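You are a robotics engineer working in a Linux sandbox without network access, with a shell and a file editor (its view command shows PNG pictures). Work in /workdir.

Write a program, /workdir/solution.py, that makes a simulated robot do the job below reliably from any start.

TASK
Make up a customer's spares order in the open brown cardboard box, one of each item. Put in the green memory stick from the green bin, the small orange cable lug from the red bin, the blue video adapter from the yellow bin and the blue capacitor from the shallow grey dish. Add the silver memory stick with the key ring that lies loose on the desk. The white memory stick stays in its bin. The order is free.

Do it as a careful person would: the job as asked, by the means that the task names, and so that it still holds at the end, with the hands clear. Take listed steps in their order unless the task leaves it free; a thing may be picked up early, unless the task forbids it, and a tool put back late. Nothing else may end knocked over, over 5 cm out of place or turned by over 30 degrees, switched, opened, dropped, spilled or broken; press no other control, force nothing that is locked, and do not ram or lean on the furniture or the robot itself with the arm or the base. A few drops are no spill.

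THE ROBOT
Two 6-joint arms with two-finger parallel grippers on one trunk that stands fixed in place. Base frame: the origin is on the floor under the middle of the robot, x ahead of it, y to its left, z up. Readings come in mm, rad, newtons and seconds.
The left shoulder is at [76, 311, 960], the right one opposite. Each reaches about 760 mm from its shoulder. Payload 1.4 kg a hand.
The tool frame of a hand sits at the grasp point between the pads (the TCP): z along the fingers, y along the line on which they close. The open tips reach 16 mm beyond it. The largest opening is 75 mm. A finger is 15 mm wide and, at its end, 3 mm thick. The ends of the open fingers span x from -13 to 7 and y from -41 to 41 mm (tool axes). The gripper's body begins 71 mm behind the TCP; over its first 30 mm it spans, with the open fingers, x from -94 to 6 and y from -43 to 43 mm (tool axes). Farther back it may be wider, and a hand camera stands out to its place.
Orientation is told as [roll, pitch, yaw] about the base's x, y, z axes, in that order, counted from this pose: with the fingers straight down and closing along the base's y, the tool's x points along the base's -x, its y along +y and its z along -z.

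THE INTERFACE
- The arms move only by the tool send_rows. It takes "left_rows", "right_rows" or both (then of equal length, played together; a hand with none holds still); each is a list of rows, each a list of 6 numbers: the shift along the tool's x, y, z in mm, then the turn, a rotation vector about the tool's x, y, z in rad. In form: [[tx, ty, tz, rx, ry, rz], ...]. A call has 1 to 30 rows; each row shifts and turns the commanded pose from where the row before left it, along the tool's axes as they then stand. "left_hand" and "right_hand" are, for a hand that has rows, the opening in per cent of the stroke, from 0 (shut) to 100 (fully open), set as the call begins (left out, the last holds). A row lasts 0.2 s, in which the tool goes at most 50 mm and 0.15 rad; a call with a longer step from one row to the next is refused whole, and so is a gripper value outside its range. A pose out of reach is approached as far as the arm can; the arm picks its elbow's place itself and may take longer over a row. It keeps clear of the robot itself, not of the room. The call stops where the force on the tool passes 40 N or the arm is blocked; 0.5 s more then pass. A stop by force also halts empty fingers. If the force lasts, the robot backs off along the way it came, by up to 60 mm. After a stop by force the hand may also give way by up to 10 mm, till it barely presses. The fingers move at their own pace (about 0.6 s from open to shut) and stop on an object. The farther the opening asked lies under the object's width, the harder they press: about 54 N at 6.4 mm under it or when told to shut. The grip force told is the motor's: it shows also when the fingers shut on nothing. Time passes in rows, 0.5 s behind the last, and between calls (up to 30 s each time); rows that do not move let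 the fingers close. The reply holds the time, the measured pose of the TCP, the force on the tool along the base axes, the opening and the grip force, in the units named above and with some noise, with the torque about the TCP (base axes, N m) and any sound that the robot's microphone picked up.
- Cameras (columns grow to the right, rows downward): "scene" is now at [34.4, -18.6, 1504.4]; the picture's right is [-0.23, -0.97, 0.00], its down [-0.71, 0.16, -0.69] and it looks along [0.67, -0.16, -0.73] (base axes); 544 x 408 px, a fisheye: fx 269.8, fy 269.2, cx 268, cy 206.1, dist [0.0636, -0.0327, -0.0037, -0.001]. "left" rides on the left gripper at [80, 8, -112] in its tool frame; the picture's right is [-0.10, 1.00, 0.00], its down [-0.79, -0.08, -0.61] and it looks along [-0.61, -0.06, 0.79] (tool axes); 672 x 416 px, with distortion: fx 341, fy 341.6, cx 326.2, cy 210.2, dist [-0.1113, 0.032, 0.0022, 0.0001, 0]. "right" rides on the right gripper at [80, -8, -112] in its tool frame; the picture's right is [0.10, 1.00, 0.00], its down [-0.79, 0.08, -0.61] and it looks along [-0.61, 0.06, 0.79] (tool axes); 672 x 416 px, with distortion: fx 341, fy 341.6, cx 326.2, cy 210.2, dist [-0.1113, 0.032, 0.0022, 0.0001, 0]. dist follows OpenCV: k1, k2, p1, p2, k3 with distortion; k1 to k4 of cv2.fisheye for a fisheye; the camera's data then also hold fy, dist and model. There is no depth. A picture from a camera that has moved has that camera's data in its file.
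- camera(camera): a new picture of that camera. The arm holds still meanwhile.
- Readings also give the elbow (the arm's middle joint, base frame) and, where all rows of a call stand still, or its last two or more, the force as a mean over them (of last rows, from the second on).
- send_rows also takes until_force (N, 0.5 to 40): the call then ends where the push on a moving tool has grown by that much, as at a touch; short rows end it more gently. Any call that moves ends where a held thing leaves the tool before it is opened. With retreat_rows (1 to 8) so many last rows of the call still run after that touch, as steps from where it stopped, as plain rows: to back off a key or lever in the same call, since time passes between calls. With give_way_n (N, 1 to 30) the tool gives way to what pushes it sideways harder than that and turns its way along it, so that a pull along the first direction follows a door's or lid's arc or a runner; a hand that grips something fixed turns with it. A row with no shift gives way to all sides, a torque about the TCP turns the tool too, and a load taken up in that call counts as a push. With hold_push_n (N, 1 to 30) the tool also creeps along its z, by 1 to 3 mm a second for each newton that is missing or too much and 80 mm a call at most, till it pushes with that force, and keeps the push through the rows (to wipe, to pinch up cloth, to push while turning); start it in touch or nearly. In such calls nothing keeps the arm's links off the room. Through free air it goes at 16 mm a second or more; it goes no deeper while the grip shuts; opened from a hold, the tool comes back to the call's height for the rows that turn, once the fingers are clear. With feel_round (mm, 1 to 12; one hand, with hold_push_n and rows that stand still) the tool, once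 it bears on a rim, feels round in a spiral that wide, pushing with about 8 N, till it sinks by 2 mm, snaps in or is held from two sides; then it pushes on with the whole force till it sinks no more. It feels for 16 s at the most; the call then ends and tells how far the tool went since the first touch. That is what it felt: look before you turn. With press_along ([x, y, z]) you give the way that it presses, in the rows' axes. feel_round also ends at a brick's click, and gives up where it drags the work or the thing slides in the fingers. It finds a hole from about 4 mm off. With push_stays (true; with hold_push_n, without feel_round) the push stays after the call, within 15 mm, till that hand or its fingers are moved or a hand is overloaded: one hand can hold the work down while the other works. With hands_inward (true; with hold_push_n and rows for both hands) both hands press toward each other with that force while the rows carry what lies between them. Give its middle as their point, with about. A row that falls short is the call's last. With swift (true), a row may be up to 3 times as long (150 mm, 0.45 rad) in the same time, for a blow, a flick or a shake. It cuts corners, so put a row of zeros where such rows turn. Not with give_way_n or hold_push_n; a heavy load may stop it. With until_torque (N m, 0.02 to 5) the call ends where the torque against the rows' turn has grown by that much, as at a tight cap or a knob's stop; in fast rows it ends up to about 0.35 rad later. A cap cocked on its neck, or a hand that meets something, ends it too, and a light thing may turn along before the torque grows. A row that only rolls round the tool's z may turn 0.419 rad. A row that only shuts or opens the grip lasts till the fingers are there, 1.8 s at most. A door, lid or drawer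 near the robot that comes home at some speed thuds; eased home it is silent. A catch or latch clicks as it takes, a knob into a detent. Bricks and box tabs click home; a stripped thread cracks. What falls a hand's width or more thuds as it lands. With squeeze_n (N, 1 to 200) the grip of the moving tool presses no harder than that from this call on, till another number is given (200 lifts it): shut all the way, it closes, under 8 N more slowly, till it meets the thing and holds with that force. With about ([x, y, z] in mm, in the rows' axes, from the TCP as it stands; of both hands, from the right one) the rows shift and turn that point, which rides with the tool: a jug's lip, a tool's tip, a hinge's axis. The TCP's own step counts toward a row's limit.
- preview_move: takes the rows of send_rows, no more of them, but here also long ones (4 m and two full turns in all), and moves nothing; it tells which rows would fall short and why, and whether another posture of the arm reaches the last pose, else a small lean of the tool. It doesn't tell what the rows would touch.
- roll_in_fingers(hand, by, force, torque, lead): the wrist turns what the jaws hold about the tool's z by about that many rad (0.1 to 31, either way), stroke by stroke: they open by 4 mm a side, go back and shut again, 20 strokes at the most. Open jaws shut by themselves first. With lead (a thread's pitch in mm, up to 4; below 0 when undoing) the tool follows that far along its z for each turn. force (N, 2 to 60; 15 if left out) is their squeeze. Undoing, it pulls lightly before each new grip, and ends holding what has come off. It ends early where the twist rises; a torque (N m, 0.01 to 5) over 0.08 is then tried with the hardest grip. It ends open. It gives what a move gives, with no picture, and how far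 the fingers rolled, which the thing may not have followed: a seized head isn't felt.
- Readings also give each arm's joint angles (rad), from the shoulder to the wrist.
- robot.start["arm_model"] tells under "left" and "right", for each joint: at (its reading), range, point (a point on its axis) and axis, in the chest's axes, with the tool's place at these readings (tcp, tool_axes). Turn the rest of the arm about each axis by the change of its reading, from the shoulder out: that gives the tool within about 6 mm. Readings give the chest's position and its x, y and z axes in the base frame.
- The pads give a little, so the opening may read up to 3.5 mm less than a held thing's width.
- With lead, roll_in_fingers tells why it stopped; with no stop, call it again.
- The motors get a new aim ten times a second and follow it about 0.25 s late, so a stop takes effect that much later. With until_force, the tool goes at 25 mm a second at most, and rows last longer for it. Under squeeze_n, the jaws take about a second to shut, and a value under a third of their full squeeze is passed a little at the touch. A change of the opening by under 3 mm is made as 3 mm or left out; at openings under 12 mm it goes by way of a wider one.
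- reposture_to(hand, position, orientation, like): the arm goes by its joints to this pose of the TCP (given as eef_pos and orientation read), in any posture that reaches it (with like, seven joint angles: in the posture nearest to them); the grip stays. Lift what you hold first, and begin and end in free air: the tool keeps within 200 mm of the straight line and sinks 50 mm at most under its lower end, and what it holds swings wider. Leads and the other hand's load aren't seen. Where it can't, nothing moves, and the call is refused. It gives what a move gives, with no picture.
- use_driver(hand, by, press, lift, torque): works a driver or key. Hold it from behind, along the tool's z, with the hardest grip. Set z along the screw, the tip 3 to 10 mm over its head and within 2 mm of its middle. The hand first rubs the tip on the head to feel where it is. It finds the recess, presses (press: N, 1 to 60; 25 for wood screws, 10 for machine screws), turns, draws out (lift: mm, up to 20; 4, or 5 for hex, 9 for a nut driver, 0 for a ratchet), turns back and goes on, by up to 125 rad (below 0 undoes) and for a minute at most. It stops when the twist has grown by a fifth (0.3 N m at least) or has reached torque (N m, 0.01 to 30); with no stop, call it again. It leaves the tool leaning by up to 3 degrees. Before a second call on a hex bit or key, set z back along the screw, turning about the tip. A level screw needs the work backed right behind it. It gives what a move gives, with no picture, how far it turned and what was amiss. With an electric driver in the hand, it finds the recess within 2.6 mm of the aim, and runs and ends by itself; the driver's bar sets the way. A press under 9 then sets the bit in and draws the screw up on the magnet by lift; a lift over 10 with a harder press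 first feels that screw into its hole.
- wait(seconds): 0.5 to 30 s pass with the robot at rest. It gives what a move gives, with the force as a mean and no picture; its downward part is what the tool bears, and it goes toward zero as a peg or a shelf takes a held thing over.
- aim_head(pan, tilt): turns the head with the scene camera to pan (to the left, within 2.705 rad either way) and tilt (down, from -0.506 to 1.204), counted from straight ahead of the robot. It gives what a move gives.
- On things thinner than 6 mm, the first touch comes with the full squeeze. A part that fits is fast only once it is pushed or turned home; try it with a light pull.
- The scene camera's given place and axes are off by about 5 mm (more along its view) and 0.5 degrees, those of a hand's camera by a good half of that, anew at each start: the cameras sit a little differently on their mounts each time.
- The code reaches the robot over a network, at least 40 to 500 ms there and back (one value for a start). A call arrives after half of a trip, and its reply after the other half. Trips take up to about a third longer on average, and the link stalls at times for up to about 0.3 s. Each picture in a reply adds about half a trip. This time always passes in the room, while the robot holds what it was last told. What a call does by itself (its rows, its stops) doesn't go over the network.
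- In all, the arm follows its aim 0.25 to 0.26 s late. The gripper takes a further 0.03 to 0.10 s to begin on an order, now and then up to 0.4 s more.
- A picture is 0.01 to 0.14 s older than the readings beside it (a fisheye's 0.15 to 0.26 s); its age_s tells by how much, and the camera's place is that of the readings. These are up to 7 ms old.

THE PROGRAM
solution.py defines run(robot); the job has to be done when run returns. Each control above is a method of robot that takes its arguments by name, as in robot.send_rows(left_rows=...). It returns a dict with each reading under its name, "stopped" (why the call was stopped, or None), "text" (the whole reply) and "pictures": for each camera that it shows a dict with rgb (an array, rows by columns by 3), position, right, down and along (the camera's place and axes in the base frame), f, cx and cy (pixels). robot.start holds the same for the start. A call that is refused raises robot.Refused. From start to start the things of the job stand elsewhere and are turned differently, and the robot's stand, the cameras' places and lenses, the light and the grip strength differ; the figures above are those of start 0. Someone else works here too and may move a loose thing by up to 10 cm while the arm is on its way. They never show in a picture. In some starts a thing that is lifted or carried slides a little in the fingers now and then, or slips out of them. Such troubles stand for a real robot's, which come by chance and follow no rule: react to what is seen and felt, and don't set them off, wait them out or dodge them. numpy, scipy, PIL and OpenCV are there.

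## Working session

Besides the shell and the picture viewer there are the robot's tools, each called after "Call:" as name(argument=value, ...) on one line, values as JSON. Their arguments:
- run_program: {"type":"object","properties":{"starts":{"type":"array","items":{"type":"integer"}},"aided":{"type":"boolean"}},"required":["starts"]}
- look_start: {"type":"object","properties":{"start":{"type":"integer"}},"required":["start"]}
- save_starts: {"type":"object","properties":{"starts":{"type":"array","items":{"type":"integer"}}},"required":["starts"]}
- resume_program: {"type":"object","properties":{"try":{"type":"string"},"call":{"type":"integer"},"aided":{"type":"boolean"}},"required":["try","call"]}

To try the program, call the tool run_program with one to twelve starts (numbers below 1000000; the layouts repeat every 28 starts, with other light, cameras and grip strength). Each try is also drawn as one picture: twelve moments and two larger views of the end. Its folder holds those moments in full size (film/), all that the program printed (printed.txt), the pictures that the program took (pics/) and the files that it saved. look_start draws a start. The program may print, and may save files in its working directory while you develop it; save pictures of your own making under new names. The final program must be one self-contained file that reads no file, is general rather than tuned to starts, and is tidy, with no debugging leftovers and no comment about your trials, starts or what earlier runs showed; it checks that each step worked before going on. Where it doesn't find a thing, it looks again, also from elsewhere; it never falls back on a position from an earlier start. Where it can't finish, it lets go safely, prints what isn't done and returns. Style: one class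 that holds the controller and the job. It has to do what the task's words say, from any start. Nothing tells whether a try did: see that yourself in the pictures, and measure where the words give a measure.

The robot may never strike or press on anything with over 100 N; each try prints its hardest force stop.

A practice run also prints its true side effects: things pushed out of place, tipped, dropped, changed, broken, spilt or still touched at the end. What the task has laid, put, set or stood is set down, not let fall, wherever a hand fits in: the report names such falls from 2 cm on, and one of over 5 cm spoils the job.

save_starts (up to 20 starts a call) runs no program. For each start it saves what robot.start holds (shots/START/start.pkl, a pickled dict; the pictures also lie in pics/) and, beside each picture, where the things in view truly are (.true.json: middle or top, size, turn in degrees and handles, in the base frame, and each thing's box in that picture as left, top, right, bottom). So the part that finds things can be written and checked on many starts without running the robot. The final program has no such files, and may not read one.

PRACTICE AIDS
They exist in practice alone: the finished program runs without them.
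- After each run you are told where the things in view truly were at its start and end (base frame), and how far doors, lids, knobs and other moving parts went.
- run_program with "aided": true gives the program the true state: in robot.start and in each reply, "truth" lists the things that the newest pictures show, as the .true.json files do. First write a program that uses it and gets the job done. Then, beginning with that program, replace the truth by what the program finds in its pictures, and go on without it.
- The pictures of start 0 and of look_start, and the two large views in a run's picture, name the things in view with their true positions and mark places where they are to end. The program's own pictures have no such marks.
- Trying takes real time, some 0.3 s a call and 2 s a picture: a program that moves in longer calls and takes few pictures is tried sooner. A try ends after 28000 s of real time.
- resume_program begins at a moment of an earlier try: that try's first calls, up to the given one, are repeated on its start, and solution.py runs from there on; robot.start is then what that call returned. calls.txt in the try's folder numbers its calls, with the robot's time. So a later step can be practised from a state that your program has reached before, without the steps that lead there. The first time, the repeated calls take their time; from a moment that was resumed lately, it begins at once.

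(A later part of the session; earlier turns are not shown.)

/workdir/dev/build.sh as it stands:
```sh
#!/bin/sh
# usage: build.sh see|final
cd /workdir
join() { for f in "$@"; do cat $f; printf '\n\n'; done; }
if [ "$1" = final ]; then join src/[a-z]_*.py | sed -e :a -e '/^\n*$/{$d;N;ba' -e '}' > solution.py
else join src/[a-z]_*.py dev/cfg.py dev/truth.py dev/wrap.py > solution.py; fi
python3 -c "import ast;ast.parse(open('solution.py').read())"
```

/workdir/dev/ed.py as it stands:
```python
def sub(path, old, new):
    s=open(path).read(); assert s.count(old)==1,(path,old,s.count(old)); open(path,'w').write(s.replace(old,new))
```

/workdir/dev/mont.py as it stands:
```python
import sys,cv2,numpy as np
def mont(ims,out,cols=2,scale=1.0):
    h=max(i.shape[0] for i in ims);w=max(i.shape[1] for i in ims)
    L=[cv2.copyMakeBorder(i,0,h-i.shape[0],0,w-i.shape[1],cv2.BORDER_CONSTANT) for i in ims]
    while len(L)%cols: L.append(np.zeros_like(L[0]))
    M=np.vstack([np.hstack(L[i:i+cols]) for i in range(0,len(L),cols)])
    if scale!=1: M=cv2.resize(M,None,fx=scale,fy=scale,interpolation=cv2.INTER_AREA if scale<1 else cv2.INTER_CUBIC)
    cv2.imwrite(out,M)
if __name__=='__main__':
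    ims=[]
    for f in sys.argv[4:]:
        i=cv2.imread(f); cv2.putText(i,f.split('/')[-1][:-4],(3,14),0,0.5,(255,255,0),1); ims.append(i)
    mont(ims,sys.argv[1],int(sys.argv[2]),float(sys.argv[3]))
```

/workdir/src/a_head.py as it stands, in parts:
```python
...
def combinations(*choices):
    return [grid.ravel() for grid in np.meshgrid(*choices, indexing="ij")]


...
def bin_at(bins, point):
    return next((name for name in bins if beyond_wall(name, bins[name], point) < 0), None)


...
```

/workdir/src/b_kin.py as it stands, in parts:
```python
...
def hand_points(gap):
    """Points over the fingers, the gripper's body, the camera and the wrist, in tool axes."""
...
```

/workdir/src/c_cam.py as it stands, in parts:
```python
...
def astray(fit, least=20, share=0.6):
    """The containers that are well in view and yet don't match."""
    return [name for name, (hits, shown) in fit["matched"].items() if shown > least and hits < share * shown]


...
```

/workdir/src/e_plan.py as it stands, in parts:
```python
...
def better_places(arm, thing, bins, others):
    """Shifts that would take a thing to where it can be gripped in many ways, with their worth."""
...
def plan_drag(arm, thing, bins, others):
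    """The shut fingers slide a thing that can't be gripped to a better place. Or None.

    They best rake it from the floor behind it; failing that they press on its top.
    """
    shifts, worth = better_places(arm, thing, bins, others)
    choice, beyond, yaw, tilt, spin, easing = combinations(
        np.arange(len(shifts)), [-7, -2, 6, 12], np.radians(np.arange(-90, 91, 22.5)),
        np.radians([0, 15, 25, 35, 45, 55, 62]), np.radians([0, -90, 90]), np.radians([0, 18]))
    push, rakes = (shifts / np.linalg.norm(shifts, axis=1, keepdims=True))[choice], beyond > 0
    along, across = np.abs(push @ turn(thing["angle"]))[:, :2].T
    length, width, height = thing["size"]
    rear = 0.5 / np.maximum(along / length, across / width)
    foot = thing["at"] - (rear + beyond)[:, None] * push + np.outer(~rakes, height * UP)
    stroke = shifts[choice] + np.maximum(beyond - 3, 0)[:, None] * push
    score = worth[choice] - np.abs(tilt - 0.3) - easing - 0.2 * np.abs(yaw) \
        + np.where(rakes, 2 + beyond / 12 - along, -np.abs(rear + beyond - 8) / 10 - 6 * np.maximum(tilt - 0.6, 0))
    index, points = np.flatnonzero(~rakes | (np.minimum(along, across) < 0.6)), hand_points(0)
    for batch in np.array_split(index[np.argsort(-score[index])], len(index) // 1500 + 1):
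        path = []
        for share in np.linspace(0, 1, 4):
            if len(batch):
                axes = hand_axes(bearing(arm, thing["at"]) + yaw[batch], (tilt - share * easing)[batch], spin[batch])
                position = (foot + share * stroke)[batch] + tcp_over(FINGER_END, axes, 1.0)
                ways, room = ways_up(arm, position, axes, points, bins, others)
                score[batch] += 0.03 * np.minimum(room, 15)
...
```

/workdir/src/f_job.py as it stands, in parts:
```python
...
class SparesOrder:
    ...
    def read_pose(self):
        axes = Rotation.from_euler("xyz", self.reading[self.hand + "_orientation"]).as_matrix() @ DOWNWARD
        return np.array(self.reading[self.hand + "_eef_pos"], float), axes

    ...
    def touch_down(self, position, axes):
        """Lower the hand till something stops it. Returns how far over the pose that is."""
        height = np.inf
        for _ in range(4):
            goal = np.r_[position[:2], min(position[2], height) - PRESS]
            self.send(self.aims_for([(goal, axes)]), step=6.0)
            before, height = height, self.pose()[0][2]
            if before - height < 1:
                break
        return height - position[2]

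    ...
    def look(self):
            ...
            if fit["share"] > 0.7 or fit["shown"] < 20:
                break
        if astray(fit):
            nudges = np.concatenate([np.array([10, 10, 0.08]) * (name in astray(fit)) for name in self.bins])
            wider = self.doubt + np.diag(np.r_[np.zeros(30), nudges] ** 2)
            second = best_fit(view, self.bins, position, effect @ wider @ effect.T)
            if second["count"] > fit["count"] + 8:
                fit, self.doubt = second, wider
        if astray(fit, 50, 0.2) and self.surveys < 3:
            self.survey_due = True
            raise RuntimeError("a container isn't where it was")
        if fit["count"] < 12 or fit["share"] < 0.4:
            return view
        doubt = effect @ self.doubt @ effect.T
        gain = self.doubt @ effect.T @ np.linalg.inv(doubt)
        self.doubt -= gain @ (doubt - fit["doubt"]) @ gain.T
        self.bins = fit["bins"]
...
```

```bash
cd /workdir; ls runs | tail -30; grep -h "fit" runs/01[4-7]_*/notes.txt | grep -v "{}$" | awk '{print}' | cut -c1-200 | tail -60
```

```text
006_start7
007_start7
008_start1
008_start15
008_start20
008_start5
009_start20
010_start20
011_start20
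012_start20
013_start1
013_start7
014_start10
014_start12
014_start15
014_start20
014_start21
014_start5
015_start20
016_start30
016_start38
016_start48
016_start49
016_start54
016_start55
017_start31
017_start39
017_start44
017_start56
017_start83
215 t357 fit left 35 0.39 [-0.4 -0.5 -0.2] [ 0.1 -0.  -0. ] tips [-2.2 -1.  -1.5] {'red': (15, 63)}
219 t361 fit left 40 0.54 [-0.3 -0.7 -0.2] [ 0.2  0.1 -0.1] tips [-2.2 -1.  -1.5] {'red': (13, 47)}
229 t376 fit left 119 0.74 [ 1.1  0.1 -0.1] [ 0.4  0.  -0.3] tips [-2.2 -1.  -1.5] {'red': (18, 59)}
232 t380 fit left 105 0.74 [ 0.3 -0.8  0.7] [ 0.  -0.1 -0.1] tips [-2.2 -1.  -1.5] {'red': (16, 51)}
240 t389 fit left 114 0.75 [-0.4  0.6 -0.9] [0.1 0.2 0.1] tips [-2.2 -1.  -1.5] {'red': (15, 51)}
242 t393 fit left 171 0.77 [ 0.2  0.8 -1.2] [ 0.1 -0.1  0.6] tips [-2.2 -1.  -1.5] {'red': (16, 38)}
17 t33 fit right 169 0.64 [0.4 1.1 0.7] [0.  0.1 0.2] tips [ 0.8 -3.   1.5] {'box': (43, 79), 'yellow': (47, 90)}
21 t39 fit right 123 0.64 [0.3 0.8 0.2] [-0.1 -0.1 -0. ] tips [ 0.8 -3.   1.5] {'green': (1, 17), 'yellow': (38, 74)}
25 t43 fit right 84 0.60 [ 0.   0.3 -0.3] [-0.2 -0.   0. ] tips [ 0.8 -3.   1.5] {'yellow': (30, 64)}
34 t61 fit right 141 0.86 [-1.4 -1.9 -2.2] [-0.3 -0.  -0.2] tips [ 0.8 -3.   1.5] {'yellow': (0, 18)}
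45 t74 fit right 152 0.90 [ 0.3 -0.5  0.1] [-0.1 -0.1 -0.2] tips [ 0.8 -3.   1.5] {'yellow': (0, 16)}
52 t92 fit left 171 0.85 [ 0.2 -3.9  0.7] [ 0.1  0.4 -0.1] tips [-3.   1.  -0.5] {'box': (20, 45)}
75 t136 fit right 117 0.70 [ 0.2  0.7 -0.7] [ 0.3 -0.3 -0.2] tips [ 0.8 -3.   1.5] {'box': (31, 60), 'yellow': (25, 45)}
77 t142 fit right 83 0.79 [-1.  -1.9 -0.1] [ 0.1  0.  -0.4] tips [ 0.8 -3.   1.5] {'box': (7, 23)}
82 t148 fit right 62 0.61 [0.5 0.2 0.5] [ 0.1 -0.1  0. ] tips [ 0.8 -3.   1.5] {'box': (2, 16), 'red': (8, 18)}
86 t152 fit right 62 0.67 [-0.3  0.2 -0.1] [-0.  -0.1  0. ] tips [ 0.8 -3.   1.5] {'box': (6, 32)}
97 t168 fit right 71 0.46 [ 0.7  1.3 -1.7] [-0.4  0.2  0. ] tips [ 0.8 -3.   1.5] {'box': (20, 91)}
101 t173 fit right 65 0.58 [-1.   0.8 -0.3] [-0.  -0.2  0.1] tips [ 0.8 -3.   1.5] {'box': (21, 58)}
109 t184 fit right 88 0.72 [-0.6 -0.5  1.4] [0.1 0.  0. ] tips [ 0.8 -3.   1.5] {'box': (7, 26)}
113 t188 fit right 69 0.63 [0.6 0.1 0.7] [ 0.1 -0.1  0.1] tips [ 0.8 -3.   1.5] {'box': (5, 22), 'red': (4, 20)}
126 t206 fit right 151 0.77 [-1.7 -0.2 -1.6] [-0.  -0.1  0.1] tips [ 0.8 -3.   1.5] {'box': (32, 68)}
146 t237 fit right 91 0.55 [ 0.2  0.  -1.4] [-0.3  0.1 -0. ] tips [ 0.8 -3.   1.5] {'box': (32, 86), 'yellow': (10, 23)}
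150 t241 fit right 73 0.65 [-0.5  0.4 -0.7] [-0.1 -0.2  0. ] tips [ 0.8 -3.   1.5] {'box': (21, 43), 'yellow': (9, 23)}
164 t260 fit right 127 0.63 [ 0.5  0.1 -0.9] [-0.2  0.  -0.1] tips [ 0.8 -3.   1.5] {'box': (34, 84)}
168 t268 fit right 163 0.83 [ 0.3 -1.   1.9] [ 0.2 -0.5  0.2] tips [ 0.8 -3.   1.5] {'box': (4, 34)}
171 t274 fit right 159 0.77 [0.3 0.3 0.7] [ 0.1 -0.1  0. ] tips [ 0.8 -3.   1.5] {'box': (8, 46)}
175 t279 fit right 115 0.66 [-0.4  0.6 -0. ] [0. 0. 0.] tips [ 0.8 -3.   1.5] {'box': (3, 45)}
187 t297 fit right 106 0.57 [ 1.1 -0.3 -1. ] [-0.6 -0.2  0. ] tips [ 0.8 -3.   1.5] {'box': (37, 112)}
191 t301 fit right 105 0.55 [-0.4  1.  -0.4] [-0.1  0.   0.1] tips [ 0.8 -3.   1.5] {'box': (35, 115)}
201 t315 fit right 162 0.73 [-0.3 -0.8  1.6] [ 0.3 -0.3 -0. ] tips [ 0.8 -3.   1.5] {'box': (15, 64)}
205 t319 fit right 137 0.69 [ 0.  -0.7  0.2] [ 0.  -0.1 -0.1] tips [ 0.8 -3.   1.5] {'box': (7, 51)}
232 t363 fit right 219 0.85 [-0.2 -0.3 -2.6] [-0.8  0.2 -0.1] tips [ 0.8 -3.   1.5] {'yellow': (27, 56)}
234 t365 fit right 200 0.84 [-0.7  0.9  0.2] [ 0.  -0.1  0.2] tips [ 0.8 -3.   1.5] {'yellow': (18, 49)}
243 t377 fit right 206 0.83 [ 0.7 -0.9 -0.5] [-0.2 -0.1 -0.3] tips [ 0.8 -3.   1.5] {'yellow': (28, 59)}
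268 t419 fit left 74 0.34 [-0.7  1.2  0. ] [0.2 0.  0. ] tips [-3.2  1.  -0.2] {'box': (27, 49), 'green': (1, 113)}
306 t484 fit left 76 0.80 [-0.1  0.5  0.2] [ 0. -0.  0.] tips [-3.2  1.  -0.2] {'green': (0, 19)}
349 t546 fit left 199 0.86 [-0.3 -2.2 -0. ] [-0.4  0.1 -0.6] tips [-3.2  1.  -0.2] {'dish': (10, 26)}
351 t550 fit left 176 0.81 [ 0.4  0.2 -0.6] [0.1 0.  0.1] tips [-3.2  1.  -0.2] {'dish': (11, 22)}
354 t563 fit right 130 0.84 [ 0.6 -0.2  0.3] [0.1 0.3 0.2] tips [ 0.8 -3.   1.5] {'yellow': (11, 20)}
360 t587 fit right 169 0.91 [ 0.3 -0.6 -0.3] [-0.1  0.2 -0.1] tips [ 0.8 -3.   1.5] {'yellow': (8, 18)}
363 t598 fit left 144 0.80 [-0.7  0.4  1.2] [0.2 0.  0. ] tips [-3.2  1.  -0.2] {'green': (8, 19)}
10 t21 fit right 118 0.81 [ 0.8  0.5 -0.4] [-0.2 -0.4  0.1] tips [-4.5  0.  -6. ] {'box': (13, 29)}
17 t33 fit right 69 0.82 [ 2.2  0.2 -0. ] [ 0.1  0.1 -0. ] tips [-4.5  0.  -6. ] {'yellow': (6, 18)}
44 t79 fit left 157 0.84 [ 2.9  0.9 -0.2] [0.2 0.4 0.1] tips [-1.5 -3.  -2.5] {'box': (21, 37)}
46 t84 fit left 160 0.85 [-0.5 -2.5 -0.2] [ 0.   0.3 -0.2] tips [-1.5 -3.  -2.5] {'box': (18, 39)}
48 t88 fit left 178 0.88 [1.6 1.6 0.1] [ 0.2 -0.   0.2] tips [-1.5 -3.  -3. ] {'green': (15, 27)}
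56 t109 fit right 168 0.83 [-0.1  0.5  0.4] [ 0.  -0.1 -0. ] tips [-4.5  0.  -6. ] {'green': (33, 59)}
69 t130 fit right 159 0.71 [ 0.3  1.3 -0.3] [ 0.3 -0.   0.4] tips [-4.5  0.  -6. ] {'box': (13, 66)}
153 t282 fit left 66 0.47 [ 0.6 -3.8 -1. ] [ 0.   0.  -0.2] tips [-1.5 -3.  -2.5] {'green': (26, 59), 'red': (20, 58)}
157 t296 fit left 26 0.20 [-1.1 -1.8 -1.9] [-0.5  0.4 -0.4] tips [-1.5 -3.  -2.5] {'green': (8, 73), 'red': (18, 54)}
218 t419 fit left 66 0.69 [-0.4  0.6  0.1] [-0.  -0.1 -0.1] tips [-1.5 -3.  -2.5] {'green': (1, 23)}
263 t485 fit left 177 0.81 [-0.1  0.5  0. ] [ 0.1 -0.1  0.1] tips [-1.5 -3.  -3. ] {'green': (2, 18)}
52 t86 fit right 129 0.69 [0.2 0.7 0.3] [ 0.1 -0.  -0. ] tips [-4.2  2.   2.5] {'box': (48, 82), 'green': (20, 42)}
81 t140 fit right 169 0.76 [ 0.8 -0.6  0.2] [ 0.  -0.2 -0.2] tips [-4.2  2.   2.5] {'box': (42, 74)}
111 t190 fit right 164 0.92 [-0.4 -0.  -0.1] [-0.  -0.1  0. ] tips [-4.2  2.   2.5] {'red': (13, 24)}
137 t235 fit left 159 0.84 [-0.7 -1.1  0.9] [-0.1  0.9 -0.2] tips [ 2.2 -2.  -0.5] {'box': (20, 43)}
154 t266 fit left 39 0.41 [-0.7 -1.1 -0.6] [-0.1 -0.  -0.1] tips [ 2.5 -2.  -0.5] {'green': (25, 57), 'red': (0, 23)}
158 t274 fit left 46 0.42 [ 0.2 -0.1 -0.2] [0.1 0.  0. ] tips [ 2.5 -2.  -0.5] {'green': (28, 61), 'red': (4, 28)}
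162 t282 fit left 43 0.29 [0.1 1.4 0.4] [ 0.3 -0.1 -0.1] tips [ 2.5 -2.  -1. ] {'box': (8, 20), 'green': (6, 57), 'red': (29, 69)}
201 t343 fit left 99 0.68 [ 0.3 -0.6  0.3] [-0.1 -0.2 -0.1] tips [ 2.5 -2.  -0.5] {'box': (63, 107)}
```

```bash
cd /workdir; awk '$1>=52 && $1<=75' runs/017_start44/notes.txt | cut -c1-220; cat dev/calls.py; cat dev/ed.py
```

```text
52 t92 fit left 171 0.85 [ 0.2 -3.9  0.7] [ 0.1  0.4 -0.1] tips [-3.   1.  -0.5] {'box': (20, 45)}
54 t95 fit left 136 0.87 [-0.4  0.6 -3.1] [0.1 0.2 0.3] tips [-3.2  1.  -0.2] {}
54 t95 spot key stick r150 L1.03 [553.6  11.  764. ] 1 box -1  err [0.5 1.5 0. ] -1
57 t105 fit right 201 0.95 [1.9 2.3 0.4] [ 0.5  0.1 -0.3] tips [ 0.8 -3.   1.5] {}
57 t105 spot adapter r150 L1.14 [ 429.6 -136.9  764. ] 90 yellow   err [ 0.1 -0.4  0. ] 0
57 t105 SHOVE adapter [ 57.8 -32.6   0. ] (array([ 409.1, -126.4,  780.2]), 'tilt 15', {'gap': 0.0}, (array([ 65.6, -37. ,   0. ]), 'tip z 765'))
59 t112 fit right 222 0.91 [-1.1 -1.   2.2] [-0.2 -0.4 -0. ] tips [ 0.8 -3.   1.5] {}
59 t112 spot adapter r15 L1.12 [ 428.7 -137.8  764. ] 270 yellow   err [-0.7 -1.3  0. ] 0
60 t114    go 1 z835 [0.6 2.7 6.7] [ 0.4 -1.  -0. ] lag [0.5 2.7 3.6] [-0.6, 0.3, 2.2] 0.2
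61 t114 fit right 172 0.82 [-1.2  0.5 -0.2] [-0.2  0.1  0.2] tips [ 0.8 -3.   1.5] {}
61 t114 spot adapter r15 L1.13 [ 428.7 -136.9  764. ] 270 yellow   err [-0.6 -0.2  0. ] 0
62 t116    go 1 z810 [-0.5 -0.9 -0.8] [-0.2 -0.   0.2] lag [0.4 1.8 2.6] [-3.1, -1.6, 1.7] 0.2
63 t116 fit right 128 0.79 [0.4 0.  0.2] [-0.  -0.1  0. ] tips [ 0.8 -3.   1.5] {}
63 t116 spot adapter r15 L1.15 [ 428.7 -139.   764. ] 270 yellow   err [-0.5 -2.3  0. ] 0
67 t122    touch [1.7 4.9 1.9] lag [ 7.2 15.9 31.9] [-6.7, -5.1, 22.5]
70 t128    go 2 z814 [ -8.   -8.  -10.4] [-2.   1.4 -0.2] lag [-1.6 -3.7 -8.2] [-0.3, 0.0, -2.2] 0.2
71 t130    go 1 z886 [1.1 0.7 0.7] [ 0.2 -0.1 -0.1] lag [-0.2 -2.6 -7.6] [1.4, 0.0, -3.5] 0.2
71 t130 SETBACK the adapter had to be dragged before it could be gripped
74 t136    retake 47 0.26
75 t136 fit right 117 0.70 [ 0.2  0.7 -0.7] [ 0.3 -0.3 -0.2] tips [ 0.8 -3.   1.5] {'box': (31, 60), 'yellow': (25, 45)}
75 t136 spot adapter r150 L1.12 [ 449.3 -188.4  764. ] 4 yellow   err [13.9  0.4  0. ] 1
75 t136 plan adapter right (array([ 449.5, -190.4,  780. ]), 'tilt 0', {'room': 6.9, 'score': 25.8, 'skew': 0.0, 'gap': 58.0}, '')
import sys,pickle,numpy as np
np.set_printoptions(precision=1,suppress=True,linewidth=200)
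L=pickle.load(open(f'runs/{sys.argv[1]}/log.pkl','rb')); a,b=int(sys.argv[2]),int(sys.argv[3]); n=0
for e in L[1:]:
    if e[0]=='note': continue
    n+=1
    if a<=n<=b:
        k,r=e[1],e[2]; h='left' if 'left_rows' in k or k.get('camera')=='left' else 'right' if 'right_rows' in k or k.get('camera')=='right' else h if n>a else 'right'
        T={t['name']:t for t in r.get('truth',[])}; t=T.get(sys.argv[4]) if len(sys.argv)>4 else None
        print(n,e[0],h,len(k.get(h+'_rows',[])),k.get(h+'_hand',''),'t%.1f'%r.get('time',0),r.get(h+'_eef_pos'),r.get(h+'_force'),r.get(h+'_finger_gap'),r.get('stopped'),t and (t['centre'],t['yaw']), r['text'] if r.get('stopped') else '')
def sub(path, old, new):
    s=open(path).read(); assert s.count(old)==1,(path,old,s.count(old)); open(path,'w').write(s.replace(old,new))
```

```bash
cd /workdir; python3 dev/calls.py 017_start44 60 72; cat dev/over.py; python3 - <<'E'
import glob,re,ast
# containers with many outline points shown but low match, outside the stress runs
for f in sorted(glob.glob('runs/01[3-6]_*/notes.txt')):
    for l in open(f):
        if ' fit ' in l:
            d=ast.literal_eval(l[l.index('{'):])
            b={k:v for k,v in d.items() if v[1]>40 and v[0]<0.45*v[1]}
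            if b: print(f[5:-10],l.split()[0],l.split()[4:6],b)
E
```

```text
60 send_rows right 5  t114.3 [399.8, -128.4, 841.7] [-0.6, 0.3, 2.2] 0.2 None None 
61 camera right 0  t0.0 None None None None None 
62 send_rows right 4  t116.5 [404.7, -129.4, 809.2] [-3.1, -1.6, 1.7] 0.2 None None 
63 camera right 0  t0.0 None None None None None 
64 send_rows right 6  t119.2 [411.0, -126.7, 785.2] [-2.5, -2.5, 7.7] 0.2 None None 
65 send_rows right 2  t120.2 [411.3, -125.6, 783.7] [-4.2, -3.7, 13.2] 0.2 None None 
66 send_rows right 2  t121.2 [411.1, -123.7, 782.3] [-5.4, -4.2, 19.6] 0.3 None None 
67 send_rows right 2  t122.3 [411.6, -123.1, 781.8] [-6.7, -5.1, 22.5] 0.3 None None 
68 send_rows right 12  t125.3 [484.5, -148.4, 778.0] [-9.0, -2.2, 14.2] 0.2 None None 
69 send_rows right 4  t127.0 [469.3, -175.5, 780.7] [7.2, 3.3, -3.9] 0.1 None None 
70 send_rows right 4  t128.4 [469.8, -160.3, 803.4] [-0.3, 0.0, -2.2] 0.2 None None 
71 send_rows right 4  t129.8 [464.4, -158.8, 886.9] [1.4, 0.0, -3.5] 0.2 None None 
72 send_rows right 18 100.0 t134.1 [460.6, -184.5, 887.7] [-12.1, -2.1, -2.1] 75.0 None None 
import sys,pickle,glob
exec(''.join(open(f).read() for f in sorted(glob.glob('src/[a-e]*.py'))+['dev/truth.py']))
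from mont import mont
L=pickle.load(open(f'runs/{sys.argv[1]}/log.pkl','rb')); want=list(map(int,sys.argv[2:])); n=0; ims=[]; pic=None
for e in L[1:]:
    if e[0]!='note':
        n+=1
        if e[0]=='camera': pic=e[2]['pictures'][e[1]['camera']]; im=np.ascontiguousarray(np.uint8(pic['rgb'])[...,::-1])
        continue
    if n not in want: continue
    if e[1]=='fit':
        v=dict(make_view(pic),**e[2][1]['view']); bins=e[2][2]
        for b in bins:
            for p in outline(v,b,bins)[1]: cv2.circle(im,tuple(np.int32(p)),1,(255,0,255),-1)
        cv2.putText(im,'%d age %.2f'%(n,pic.get('age_s',0)),(3,14),0,.5,(255,255,0),1); ims.append(im)
    if e[1]=='spot' and e[2][3]:
        t=e[2][3]; l,w,h=t['size']
        c=np.array([[-l,-w,2*h],[l,-w,2*h],[l,w,2*h],[-l,w,2*h]])/2@turn(t['angle']).T+t['at']
        cv2.polylines(im,[np.int32(project(v,c))],True,(0,255,255),1)
mont(ims,'view/m.png',2 if len(ims)<=4 else 3,1 if len(ims)<=4 else .7)
014_start10 206 ['48', '0.17'] {'box': (23, 114), 'green': (0, 42), 'red': (0, 44), 'yellow': (25, 67)}
014_start12 125 ['159', '0.85'] {'box': (17, 41)}
014_start15 112 ['64', '0.53'] {'dish': (18, 62)}
014_start15 127 ['43', '0.41'] {'dish': (12, 60)}
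014_start20 32 ['1', '0.01'] {'box': (0, 54), 'red': (0, 43)}
014_start5 46 ['159', '0.82'] {'box': (21, 47)}
014_start5 106 ['116', '0.63'] {'dish': (22, 60)}
014_start5 110 ['47', '0.39'] {'dish': (1, 56)}
014_start5 128 ['62', '0.57'] {'dish': (21, 56)}
```

```bash
cd /workdir; python3 - <<'E'
import glob,re,numpy as np
g=[];t=[]
for f in sorted(glob.glob('runs/01[4-7]_*/notes.txt')):
    for l in open(f):
        if 'lag' in l:
            a=[np.array(x.replace(',',' ').split(),float) for x in re.findall(r'\[([^\]]*)\]',l)]
            if ' touch ' in l: t.append(np.r_[a[0][2],a[1][2],a[2][2]])
            else: g.append(a[2][2])
g=np.array(g);t=np.array(t);np.set_printoptions(precision=1,suppress=True,linewidth=200)
print(len(g),np.percentile(g,[0,1,5,50,95,99,100]))
print(len(t));print(np.percentile(t,[0,5,25,50,75,95,100],axis=0))
print(t[np.argsort(-t[:,1])[:15]])
E
```

```text
946 [-31.2 -21.9 -11.6  -0.6   7.6   9.9  19.3]
214
[[-21.8  -9.4  -2.5]
 [ -2.7   8.1   1. ]
 [ -1.5  11.4   2.8]
 [ -0.6  13.2   4. ]
 [  0.1  15.5   5.3]
 [  1.5  19.9   7.6]
 [ 11.4  72.1  23.1]]
[[ 9.5 72.1 23.1]
 [ 1.9 31.9 22.5]
 [ 0.2 24.8 -1.4]
 [ 1.6 24.8  9.3]
 [-2.  24.4  3.5]
 [ 3.7 22.   5.6]
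 [ 2.9 21.5  9.4]
 [ 0.3 20.8  1.8]
 [ 0.3 20.6  9.4]
 [ 1.8 20.3  5.3]
 [-2.4 20.2  1.8]
 [-0.4 19.7  0.8]
 [ 0.8 19.7  2.8]
 [ 0.4 19.3  5.9]
 [ 0.  19.2  1. ]]
```

```bash
cd /workdir; grep -n "touch" runs/01[4-7]_*/notes.txt | grep -E " 72\.1| -21\.8| 11\.4\] lag|-9\.4\]" | cut -c1-200; grep -n " go " runs/01[4-7]_*/notes.txt | grep -E " 19\.3\]|-31\.2\]" | cut -c1-220
```

```text
runs/014_start20/notes.txt:17:24 t48    touch [  1.5   0.3 -21.8] lag [ 6.6 -0.  14.4] [-1.0, -0.4, 1.6]
runs/014_start20/notes.txt:96:112 t236    touch [ 8.   1.  11.4] lag [ 5.4 -0.1  7.3] [8.5, 2.2, -2.5]
runs/017_start44/notes.txt:87:117 t194    touch [2.2 1.1 0. ] lag [18.7 17.2 -9.4] [1.9, 1.8, 4.3]
runs/017_start44/notes.txt:115:157 t251    touch [8.8 3.4 9.5] lag [48.2 30.6 72.1] [-1.1, -5.2, 23.1]
runs/014_start20/notes.txt:285:310 t602    go 2 z796 [2.4 0.1 2. ] [-0.2  0.1  0.2] lag [10.   3.5 19.3] [-0.7, 0.5, 2.1] 0.0
runs/017_start44/notes.txt:138:182 t291    go 1 z823 [ -6.1  -0.8 -10.8] [-0.2  1.4 -0. ] lag [  9.8  12.4 -31.2] [-0.5, 0.9, -1.5] 15.1
```

```bash
cd /workdir; cat > /tmp/p1.py <<'E'
import sys; sys.path.insert(0,'dev')
from ed import sub
sub('src/e_plan.py','''    They best rake it from the floor behind it; failing that they press on its top.
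    """
    shifts, worth = better_places(arm, thing, bins, others)
    choice, beyond, yaw, tilt, spin, easing = combinations(
        np.arange(len(shifts)), [-7, -2, 6, 12], np.radians(np.arange(-90, 91, 22.5)),
''','''    On the desk they best rake it from behind. In a container they press on its
    top, since fingers on the floor would take the container along.
    """
    shifts, worth = better_places(arm, thing, bins, others)
    footholds = [-12, -7, -2] if bin_at(bins, thing["at"]) else [-7, -2, 6, 12]
    choice, beyond, yaw, tilt, spin, easing = combinations(
        np.arange(len(shifts)), footholds, np.radians(np.arange(-90, 91, 22.5)),
''')
sub('src/f_job.py','''            if before - height < 1:
                break
''','''            if before - height < 1 or self.read_pose()[0][2] - self.aims[self.hand][0][2] > 22:
                break
''')
sub('src/f_job.py','astray(fit, 50, 0.2) and self.surveys < 3','astray(fit, 50, 0.35) and self.surveys < 6')
E
python3 /tmp/p1.py; export OMP_NUM_THREADS=1; (python3 dev/t37.py 1 240 adapter,lug > /tmp/a.txt &) ; python3 dev/t37.py 2 240 "green stick,lug" > /tmp/b.txt; sleep 15; cat /tmp/a.txt /tmp/b.txt | cut -c1-200
```

```text
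13 [470 130] lug   far12: PRESS[-42 -17] t25 lv0.4 el0.85 L gap38 t30 r17
23 [470  80] lug   near15: L gap38 t14 r15
 7 [420  80] lug   near21 right25: L gap26 t0 r7
 2 [420 130] adapt right4: R gap46 t14 r7
 3 [470 130] adapt near22: R gap34 t20 r6
 3 [470 130] lug   far19: L gap38 t30 r9
11 [420  80] lug   far22: L gap38 t20 r17
16 [470  30] lug   right7: L gap38 t30 r6
 1 [470  80] adapt right13: R gap46 t14 r20
 7 [420  80] lug   right21: L gap26 t25 r5
23 [470  80] lug   far15: L gap38 t30 r5
 1 [470  80] adapt far12: R gap58 t20 r7
17 [420 130] adapt far11: R gap58 t20 r5
 8 [420  80] lug   left22: L gap26 t14 r5
 4 [470  30] adapt left2: R gap46 t0 r12
25 [470 130] lug   far15: PRESS[-45   0] t25 lv0.4 el0.78 L gap38 t30 r20
 3 [470 130] adapt near15: R gap58 t7 r11
16 [470  30] adapt far23 right22: R gap34 t7 r7
22 [470  30] adapt left14 near22: R gap34 t7 r6
19 [420  80] lug   near13: L gap38 t0 r11
 0 [520  80] adapt far25 right23: R gap34 t20 r6
 6 [420  80] lug   right18: PRESS[-32  32] t15 lv0.3 el1.08 L gap38 t14 r14
10 [470 130] adapt right8: R gap46 t20 r12
 3 [470 130] adapt left18: R gap46 t20 r14
10 [470 130] lug   right22: L gap26 t20 r5
12 [470  30] lug   far9: PRESS[-45   0] t25 lv0.4 el0.74 L gap38 t30 r17
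 7 [420  80] lug   far22: L gap38 t20 r19
25 [470 130] lug   right4: L gap38 t20 r5
 4 [470  30] adapt far14 left25: R gap58 t20 r7
10 [470 130] adapt left22: R gap46 t14 r5
 1 [470  80] adapt left14: R gap46 t14 r18
14 [420  80] lug   near5: L gap38 t7 r10
27 [470  30] adapt right7: R gap46 t7 r19
15 [520 130] lug   right18: PRESS[-32  32] t35 lv0.6 el1.00 L gap38 t35 r15
11 [420  80] adapt left21 near5: R gap46 t7 r8
22 [470  30] lug   near25 right23: L gap26 t14 r6
16 [470  30] lug   near22: L gap38 t14 r20
23 [470  80] lug   far15: L gap38 t30 r9
 1 [470  80] lug   far8 right20: PRESS[-32  32] t25 lv0.4 el0.73 L gap38 t30 r12
 5 [470 130] adapt right15: R gap46 t20 r6
10 [470 130] lug   near22: L gap38 t14 r17
10 [470 130] lug   near14 right24: L gap26 t14 r6
25 [470 130] adapt left2 near13: PRESS[ 32 -32] t15 lv0.3 el1.86 R gap46 t20 r13
13 [470 130] lug   far3: PRESS[-45   0] t25 lv0.4 el0.65 L gap38 t30 r15
14 [420  80] lug   near5: L gap38 t7 r10
 3 [470 130] lug   right7: PRESS[ 0 45] t15 lv0.3 el0.95 L gap38 t25 r17
26 [470 130] adapt right6: R gap34 t14 r8
 1 [470  80] adapt left16: R gap46 t14 r12
 1 [470  80] lug   left24: L gap26 t25 r7
18 [470 130] adapt left4: R gap46 t20 r8
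 4 [470  30] adapt right12: R gap46 t7 r6
11 [420  80] adapt right8: R gap46 t7 r6
 5 [470 130] adapt far23 left6: R gap34 t20 r7
27 [470  30] adapt near24 right17: R gap34 t0 r8
13 [470 130] adapt near22 right8: R gap34 t20 r6
22 [470  30] adapt left23 near22: R gap34 t7 r6
 0 [520  80] adapt left5: R gap46 t25 r11
 0 [520  80] adapt right14: R gap46 t20 r16
22 [470  30] lug   far21: L gap38 t30 r6
 8 [420  80] lug   near23: L gap38 t7 r25
11 [420  80] lug   right18: L gap26 t45 r5
 9 [470  30] lug   near10: L gap38 t14 r10
10 [470 130] lug   near9: L gap38 t14 r10
11 [420  80] lug   far10: L gap38 t25 r14
 1 [470  80] lug   right14: PRESS[-17  42] t15 lv0.3 el0.68 L gap38 t25 r16
13 [470 130] adapt near13 right24: R gap58 t7 r6
11 [420  80] adapt near20 right6: R gap34 t7 r7
 6 [420  80] adapt far20 left16: R gap34 t7 r7
 8 [420  80] lug   far14 right14: PRESS[-32  32] t15 lv0.3 el0.87 L gap38 t14 r9
 6 [420  80] lug   right15: L gap56 t0 r11
11 [420  80] adapt left17: R gap46 t7 r16
15 [520 130] adapt right24: R gap46 t30 r12
19 [420  80] lug   near23: L gap38 t7 r25
16 [470  30] lug   near13: L gap38 t14 r11
10 [470 130] lug   right21: L gap26 t25 r6
 4 [470  30] adapt left10 near21: R gap34 t7 r5
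11 [420  80] adapt right16: R gap46 t7 r23
12 [470  30] lug   far20: L gap38 t30 r9
15 [520 130] lug   right23: L gap26 t25 r6
14 [420  80] lug   far2: L gap38 t30 r10
 3 [470 130] adapt far5 right20: R gap46 t20 r8
10 [470 130] adapt left7: R gap46 t25 r18
 5 [470 130] lug   right19: L gap26 t40 r6
26 [470 130] lug   right25: L gap26 t14 r6
 8 [420  80] lug   right15: L gap56 t0 r6
22 [470  30] lug   near24: L gap38 t14 r15
20 [520  80] adapt right19: R gap46 t20 r13
24 [420  80] lug   right17: L gap56 t12 r8
10 [470 130] adapt left7: R gap46 t25 r18
22 [470  30] lug   near11: L gap38 t14 r11
 3 [470 130] lug   right9: PRESS[-17  42] t15 lv0.3 el0.79 L gap38 t20 r12
18 [470 130] lug   near4: L gap38 t14 r5
14 [420  80] adapt right18: R gap46 t7 r16
16 [470  30] lug   far3: PRESS[-45   0] t25 lv0.4 el0.64 L gap38 t30 r15
20 [520  80] lug   far19: PRESS[-45   0] t35 lv0.6 el0.76 L gap38 t35 r16
23 [470  80] lug   right16: PRESS[ 0 45] t15 lv0.3 el0.94 L gap38 t25 r20
 7 [420  80] lug   far6 right15: PRESS[-32  32] t15 lv0.3 el0.77 L gap38 t20 r14
 5 [470 130] adapt far9 left21: PRESS[-42 -17] t15 lv0.3 el1.44 R gap46 t20 r17
14 [420  80] adapt left14: R gap46 t7 r11
 5 [470 130] lug   far18: L gap38 t30 r10
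19 [420  80] lug   far15: L gap38 t25 r19
10 [470 130] lug   far11: PRESS[-42  17] t25 lv0.4 el0.80 L gap38 t30 r17
16 [470  30] adapt left21: R gap46 t7 r12
 9 [470  30] lug   far9: PRESS[-45   0] t25 lv0.4 el0.75 L gap38 t30 r17
 3 [470 130] lug   near5: L gap38 t14 r5
 2 [420 130] adapt right17: R gap46 t14 r14
24 [420  80] lug   right20: L gap26 t30 r5
 6 [420  80] adapt far12 left19: PRESS[-42 -17] t15 lv0.3 el1.78 R gap46 t7 r21
25 [470 130] adapt far22 left19: R gap34 t20 r7
 0 [520  80] adapt far15: R gap58 t25 r8
16 [470  30] adapt left4: R gap46 t0 r14
 5 [470 130] adapt far18 left22: R gap34 t25 r5
 0 [520  80] lug   far17: PRESS[-45   0] t35 lv0.6 el0.74 L gap38 t35 r15
24 [420  80] lug   far11: L gap38 t25 r15
26 [470 130] adapt left14: R gap46 t20 r12
24 [420  80] lug   far16: L gap38 t25 r17
11 [420  80] adapt left4: R gap46 t7 r5
23 [470  80] lug   far9: PRESS[-45   0] t25 lv0.4 el0.76 L gap38 t30 r17
25 [470 130] adapt near9 right25: R gap58 t7 r5
14 [420  80] adapt right18: R gap46 t7 r8
 7 [420  80] lug   near9: L gap38 t7 r14
 6 [420  80] adapt far12 right15: PRESS[-42  17] t15 lv0.3 el1.89 R gap46 t7 r20
26 [470 130] adapt far24 left14: R gap34 t20 r6
18 [470 130] lug   near16: L gap38 t14 r8
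21 [470 130] lug   right19: PRESS[-32  32] t25 lv0.4 el1.11 L gap38 t25 r18
 2 [420 130] adapt far7 left22: R gap46 t14 r6
 3 [470 130] adapt left8: R gap46 t20 r8
20 [520  80] lug   far4: PRESS[-45   0] t35 lv0.6 el0.68 L gap38 t35 r5
18 [470 130] lug   far10: PRESS[-45   0] t25 lv0.4 el0.77 L gap38 t30 r17
13 [470 130] adapt right8: R gap46 t14 r10
21 [470 130] lug   near17: L gap38 t14 r16
16 [470  30] lug   far5: PRESS[-45   0] t25 lv0.4 el0.68 L gap38 t30 r16
17 [420 130] lug   right20: L gap26 t30 r5
 5 [470 130] adapt left19: R gap46 t25 r5
 3 [470 130] adapt right11: R gap46 t7 r17
 9 [470  30] lug   far8: PRESS[-45   0] t25 lv0.4 el0.84 L gap38 t30 r17
11 [420  80] adapt left11: R gap46 t7 r11
 6 [420  80] lug   near10: L gap38 t7 r15
22 [470  30] adapt near7 right23: R gap46 t7 r6
22 [470  30] lug   near22: L gap38 t14 r21
 4 [470  30] lug   far9: PRESS[-45   0] t25 lv0.4 el0.85 L gap38 t30 r17
 4 [470  30] lug   near15: L gap38 t14 r15
15 [520 130] lug   far11: PRESS[-42  17] t35 lv0.6 el0.65 L gap38 t35 r9
20 [520  80] lug   right19: L gap26 t35 r5
10 [470 130] adapt left23: R gap46 t20 r15
11 [420  80] adapt right7: R gap46 t0 r14
 4 [470  30] lug   right16: PRESS[-32  32] t25 lv0.4 el0.96 L gap38 t25 r14
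27 [470  30] adapt near15: R gap58 t0 r8
 6 [420  80] lug   left21: L gap26 t25 r5
12 [470  30] lug   near19 right3: PRESS[17 42] t15 lv0.3 el1.20 L gap38 t14 r6
18 [470 130] lug   near12: L gap38 t14 r8
 2 [420 130] adapt near18: R gap34 t14 r5
23 [470  80] green near19 right3: L gap35 t20 r5
 7 [420  80] green far23: L gap35 t0 r6
 6 [420  80] green far15: L gap74 t20 r7
13 [470 130] green near16: L gap74 t0 r6
21 [470 130] lug   far4: PRESS[-45   0] t25 lv0.4 el0.68 L gap38 t30 r16
 9 [470  30] lug   far17: L gap38 t30 r8
21 [470 130] lug   near6: L gap38 t14 r7
17 [420 130] lug   far3: L gap38 t30 r10
22 [470  30] lug   far7: PRESS[-45   0] t25 lv0.4 el0.70 L gap38 t30 r16
15 [520 130] green near15 right4: PRESS[32 32] t15 lv0.0 el1.94 L gap47 t0 r12
 2 [420 130] green far24: L gap47 t45 r5
17 [420 130] lug   far17: L gap38 t25 r20
20 [520  80] green right12: L gap47 t0 r22
 0 [520  80] green right4: L gap47 t20 r6
19 [420  80] green far13: L gap74 t25 r9
 3 [470 130] green near7: L gap47 t0 r6
14 [420  80] green far23 right12: L gap35 t0 r5
13 [470 130] green left23: PRESS[  0 -45] t15 lv0.3 el2.19 L gap47 t0 r14
14 [420  80] green far13 left19: PRESS[-21 -21] t15 lv0.3 el2.04 L gap47 t12 r5
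 3 [470 130] lug   near4: PRESS[ 32 -32] t15 lv0.0 el1.10 L gap38 t14 r17
10 [470 130] lug   right21: L gap26 t30 r6
 0 [520  80] lug   near19: L gap38 t25 r10
12 [470  30] green far3: PRESS[-42 -17] t25 lv0.4 el1.97 L gap47 t0 r9
 0 [520  80] green far10: L gap74 t30 r9
 6 [420  80] lug   right18: L gap56 t0 r8
 6 [420  80] green near24: L gap35 t0 r7
25 [470 130] green right5: L gap47 t0 r23
25 [470 130] lug   far18: L gap38 t30 r10
 0 [520  80] lug   far7: PRESS[-45   0] t35 lv0.6 el0.72 L gap38 t35 r8
24 [420  80] lug   left23: L gap26 t7 r6
22 [470  30] lug   far21: L gap38 t30 r9
 4 [470  30] green near8: L gap47 t0 r5
24 [420  80] lug   far21: L gap38 t20 r10
 9 [470  30] green right15: L gap47 t0 r23
14 [420  80] green right21: L gap47 t0 r25
16 [470  30] green near4: L gap47 t0 r9
12 [470  30] lug   far22: L gap38 t30 r9
12 [470  30] green far24: L gap35 t0 r6
 0 [520  80] green left3 near24: L gap35 t0 r7
22 [470  30] lug   right5: L gap38 t30 r6
 4 [470  30] green far17: L gap35 t35 r5
27 [470  30] green far13: L gap74 t20 r6
11 [420  80] green near4: L gap47 t0 r9
 5 [470 130] green far15: L gap74 t25 r10
22 [470  30] lug   near20: L gap38 t14 r19
11 [420  80] green left13 near11: TIGHT L gap47 t0 r2
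 5 [470 130] green far13: L gap74 t20 r6
10 [470 130] lug   far25 right20: PRESS[-32  32] t25 lv0.4 el0.99 L gap38 t25 r18
 4 [470  30] green right25: L gap47 t0 r25
13 [470 130] green right10: L gap47 t0 r25
24 [420  80] green far24: L gap35 t0 r7
20 [520  80] green far10: L gap74 t30 r8
16 [470  30] lug   far20: L gap38 t30 r8
26 [470 130] green far14: L gap74 t20 r5
18 [470 130] lug   right18: PRESS[-32  32] t25 lv0.4 el1.13 L gap38 t20 r12
27 [470  30] green far13: L gap74 t25 r9
 6 [420  80] green far16: L gap35 t40 r6
15 [520 130] lug   far7: PRESS[-42  17] t35 lv0.6 el0.74 L gap38 t35 r5
 7 [420  80] green far7: PRESS[-32 -32] t15 lv0.3 el2.02 L gap47 t0 r6
 9 [470  30] green left8: PRESS[  0 -45] t15 lv0.3 el2.26 L gap47 t0 r11
 9 [470  30] lug   right3: PRESS[17 42] t15 lv0.3 el1.04 L gap38 t20 r10
13 [470 130] lug   near12: L gap38 t14 r12
15 [520 130] lug   far13: PRESS[-42  17] t35 lv0.6 el0.70 L gap38 t35 r11
15 [520 130] lug   near23 right15: PRESS[32 32] t25 lv0.4 el1.30 L gap38 t30 r13
20 [520  80] green left14: L gap35 t0 r5
24 [420  80] lug   near13: L gap38 t7 r18
21 [470 130] lug   right24: L gap26 t20 r7
 8 [420  80] lug   near22: L gap38 t7 r25
27 [470  30] green far21 right3: L gap35 t20 r6
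 7 [420  80] green right20: L gap47 t0 r18
 7 [420  80] lug   far24: L gap38 t20 r20
20 [520  80] lug   far5: PRESS[-45   0] t35 lv0.6 el0.69 L gap38 t35 r6
23 [470  80] green right20: L gap47 t0 r16
15 [520 130] green far15: L gap74 t25 r10
15 [520 130] lug   far13: PRESS[-42  17] t35 lv0.6 el0.70 L gap38 t35 r7
 2 [420 130] green left7: L gap74 t0 r6
 4 [470  30] lug   near6: L gap38 t14 r7
19 [420  80] green right19: L gap47 t0 r19
 0 [520  80] green far15: L gap74 t25 r11
17 [420 130] lug   far13: L gap38 t25 r18
 0 [520  80] lug   far22 right10: PRESS[-32  32] t35 lv0.6 el0.78 L gap38 t35 r8
 0 [520  80] green left5 near19: L gap35 t20 r5
19 [420  80] lug   near6: L gap38 t7 r11
19 [420  80] lug   near23: L gap38 t7 r25
 3 [470 130] green left7: L gap35 t0 r5
13 [470 130] lug   far25: L gap38 t30 r9
10 [470 130] lug   right21: L gap26 t25 r5
22 [470  30] lug   near9 right17: PRESS[17 42] t15 lv0.0 el0.90 L gap38 t14 r16
17 [420 130] lug   far21: L gap38 t25 r21
 9 [470  30] green far17: L gap35 t35 r5
 6 [420  80] green right19: L gap47 t0 r25
 7 [420  80] green far6 left19: PRESS[-32 -32] t15 lv0.3 el2.01 L gap47 t0 r5
19 [420  80] lug   right17: PRESS[-32  32] t15 lv0.3 el1.03 L gap38 t14 r13
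17 [420 130] lug   near4 right24: L gap26 t0 r7
15 [520 130] green far16: L gap35 t40 r5
15 [520 130] lug   far19: PRESS[-45   0] t35 lv0.6 el0.78 L gap38 t35 r16
18 [470 130] lug   near18 right23: L gap26 t14 r6
 0 [520  80] lug   right23: L gap26 t30 r5
21 [470 130] green far25 right20: L gap35 t0 r8
 0 [520  80] green far17 left9: L gap35 t35 r5
10 [470 130] green near5 right15: L gap47 t0 r8
27 [470  30] green far2: PRESS[-42 -17] t35 lv0.6 el2.17 L gap47 t0 r9
21 [470 130] lug   far24: L gap38 t30 r6
 0 [520  80] lug   right10: PRESS[-17  42] t25 lv0.4 el0.61 L gap38 t35 r14
 4 [470  30] lug   far4: PRESS[-45   0] t25 lv0.4 el0.69 L gap38 t30 r16
 8 [420  80] lug   far5: L gap38 t25 r9
12 [470  30] lug   near5: L gap38 t14 r6
23 [470  80] green far7 left13: PRESS[-32 -32] t15 lv0.3 el1.75 L gap47 t0 r6
13 [470 130] lug   near22: L gap38 t14 r21
11 [420  80] green right15: L gap47 t25 r6
24 [420  80] green near12: L gap74 t0 r13
 5 [470 130] lug   near10: L gap38 t14 r10
13 [470 130] lug   near11: L gap38 t14 r10
17 [420 130] green left8: L gap35 t0 r5
10 [470 130] green far24: L gap35 t0 r7
27 [470  30] green far10 left8: L gap74 t25 r5
 4 [470  30] lug   far10: PRESS[-42  17] t25 lv0.4 el0.80 L gap38 t30 r13
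12 [470  30] green near10: L gap74 t0 r10
 2 [420 130] green right24: L gap47 t0 r12
13 [470 130] lug   far3: PRESS[-45   0] t25 lv0.4 el0.66 L gap38 t30 r15
25 [470 130] green near23: L gap35 t0 r6
 5 [470 130] green far19: L gap35 t20 r5
10 [470 130] green far3: PRESS[-42 -17] t15 lv0.3 el1.74 L gap47 t0 r10
19 [420  80] green right22: L gap47 t0 r12
```

```bash
cd /workdir; cat > /tmp/p2.py <<'E'
import sys; sys.path.insert(0,'dev')
from ed import sub
sub('src/e_plan.py','''np.flatnonzero(~rakes | (np.minimum(along, across) < 0.6)), hand_points(0)''','''np.flatnonzero(np.where(rakes, np.minimum(along, across) < 0.6, rear + beyond > -3)), hand_points(0)''')
E
python3 /tmp/p2.py; sh dev/build.sh see; cat dev/cfg.py
```

```text
SHOVE, SLIP = ('lug', 'green stick', 'adapter'), 0
```

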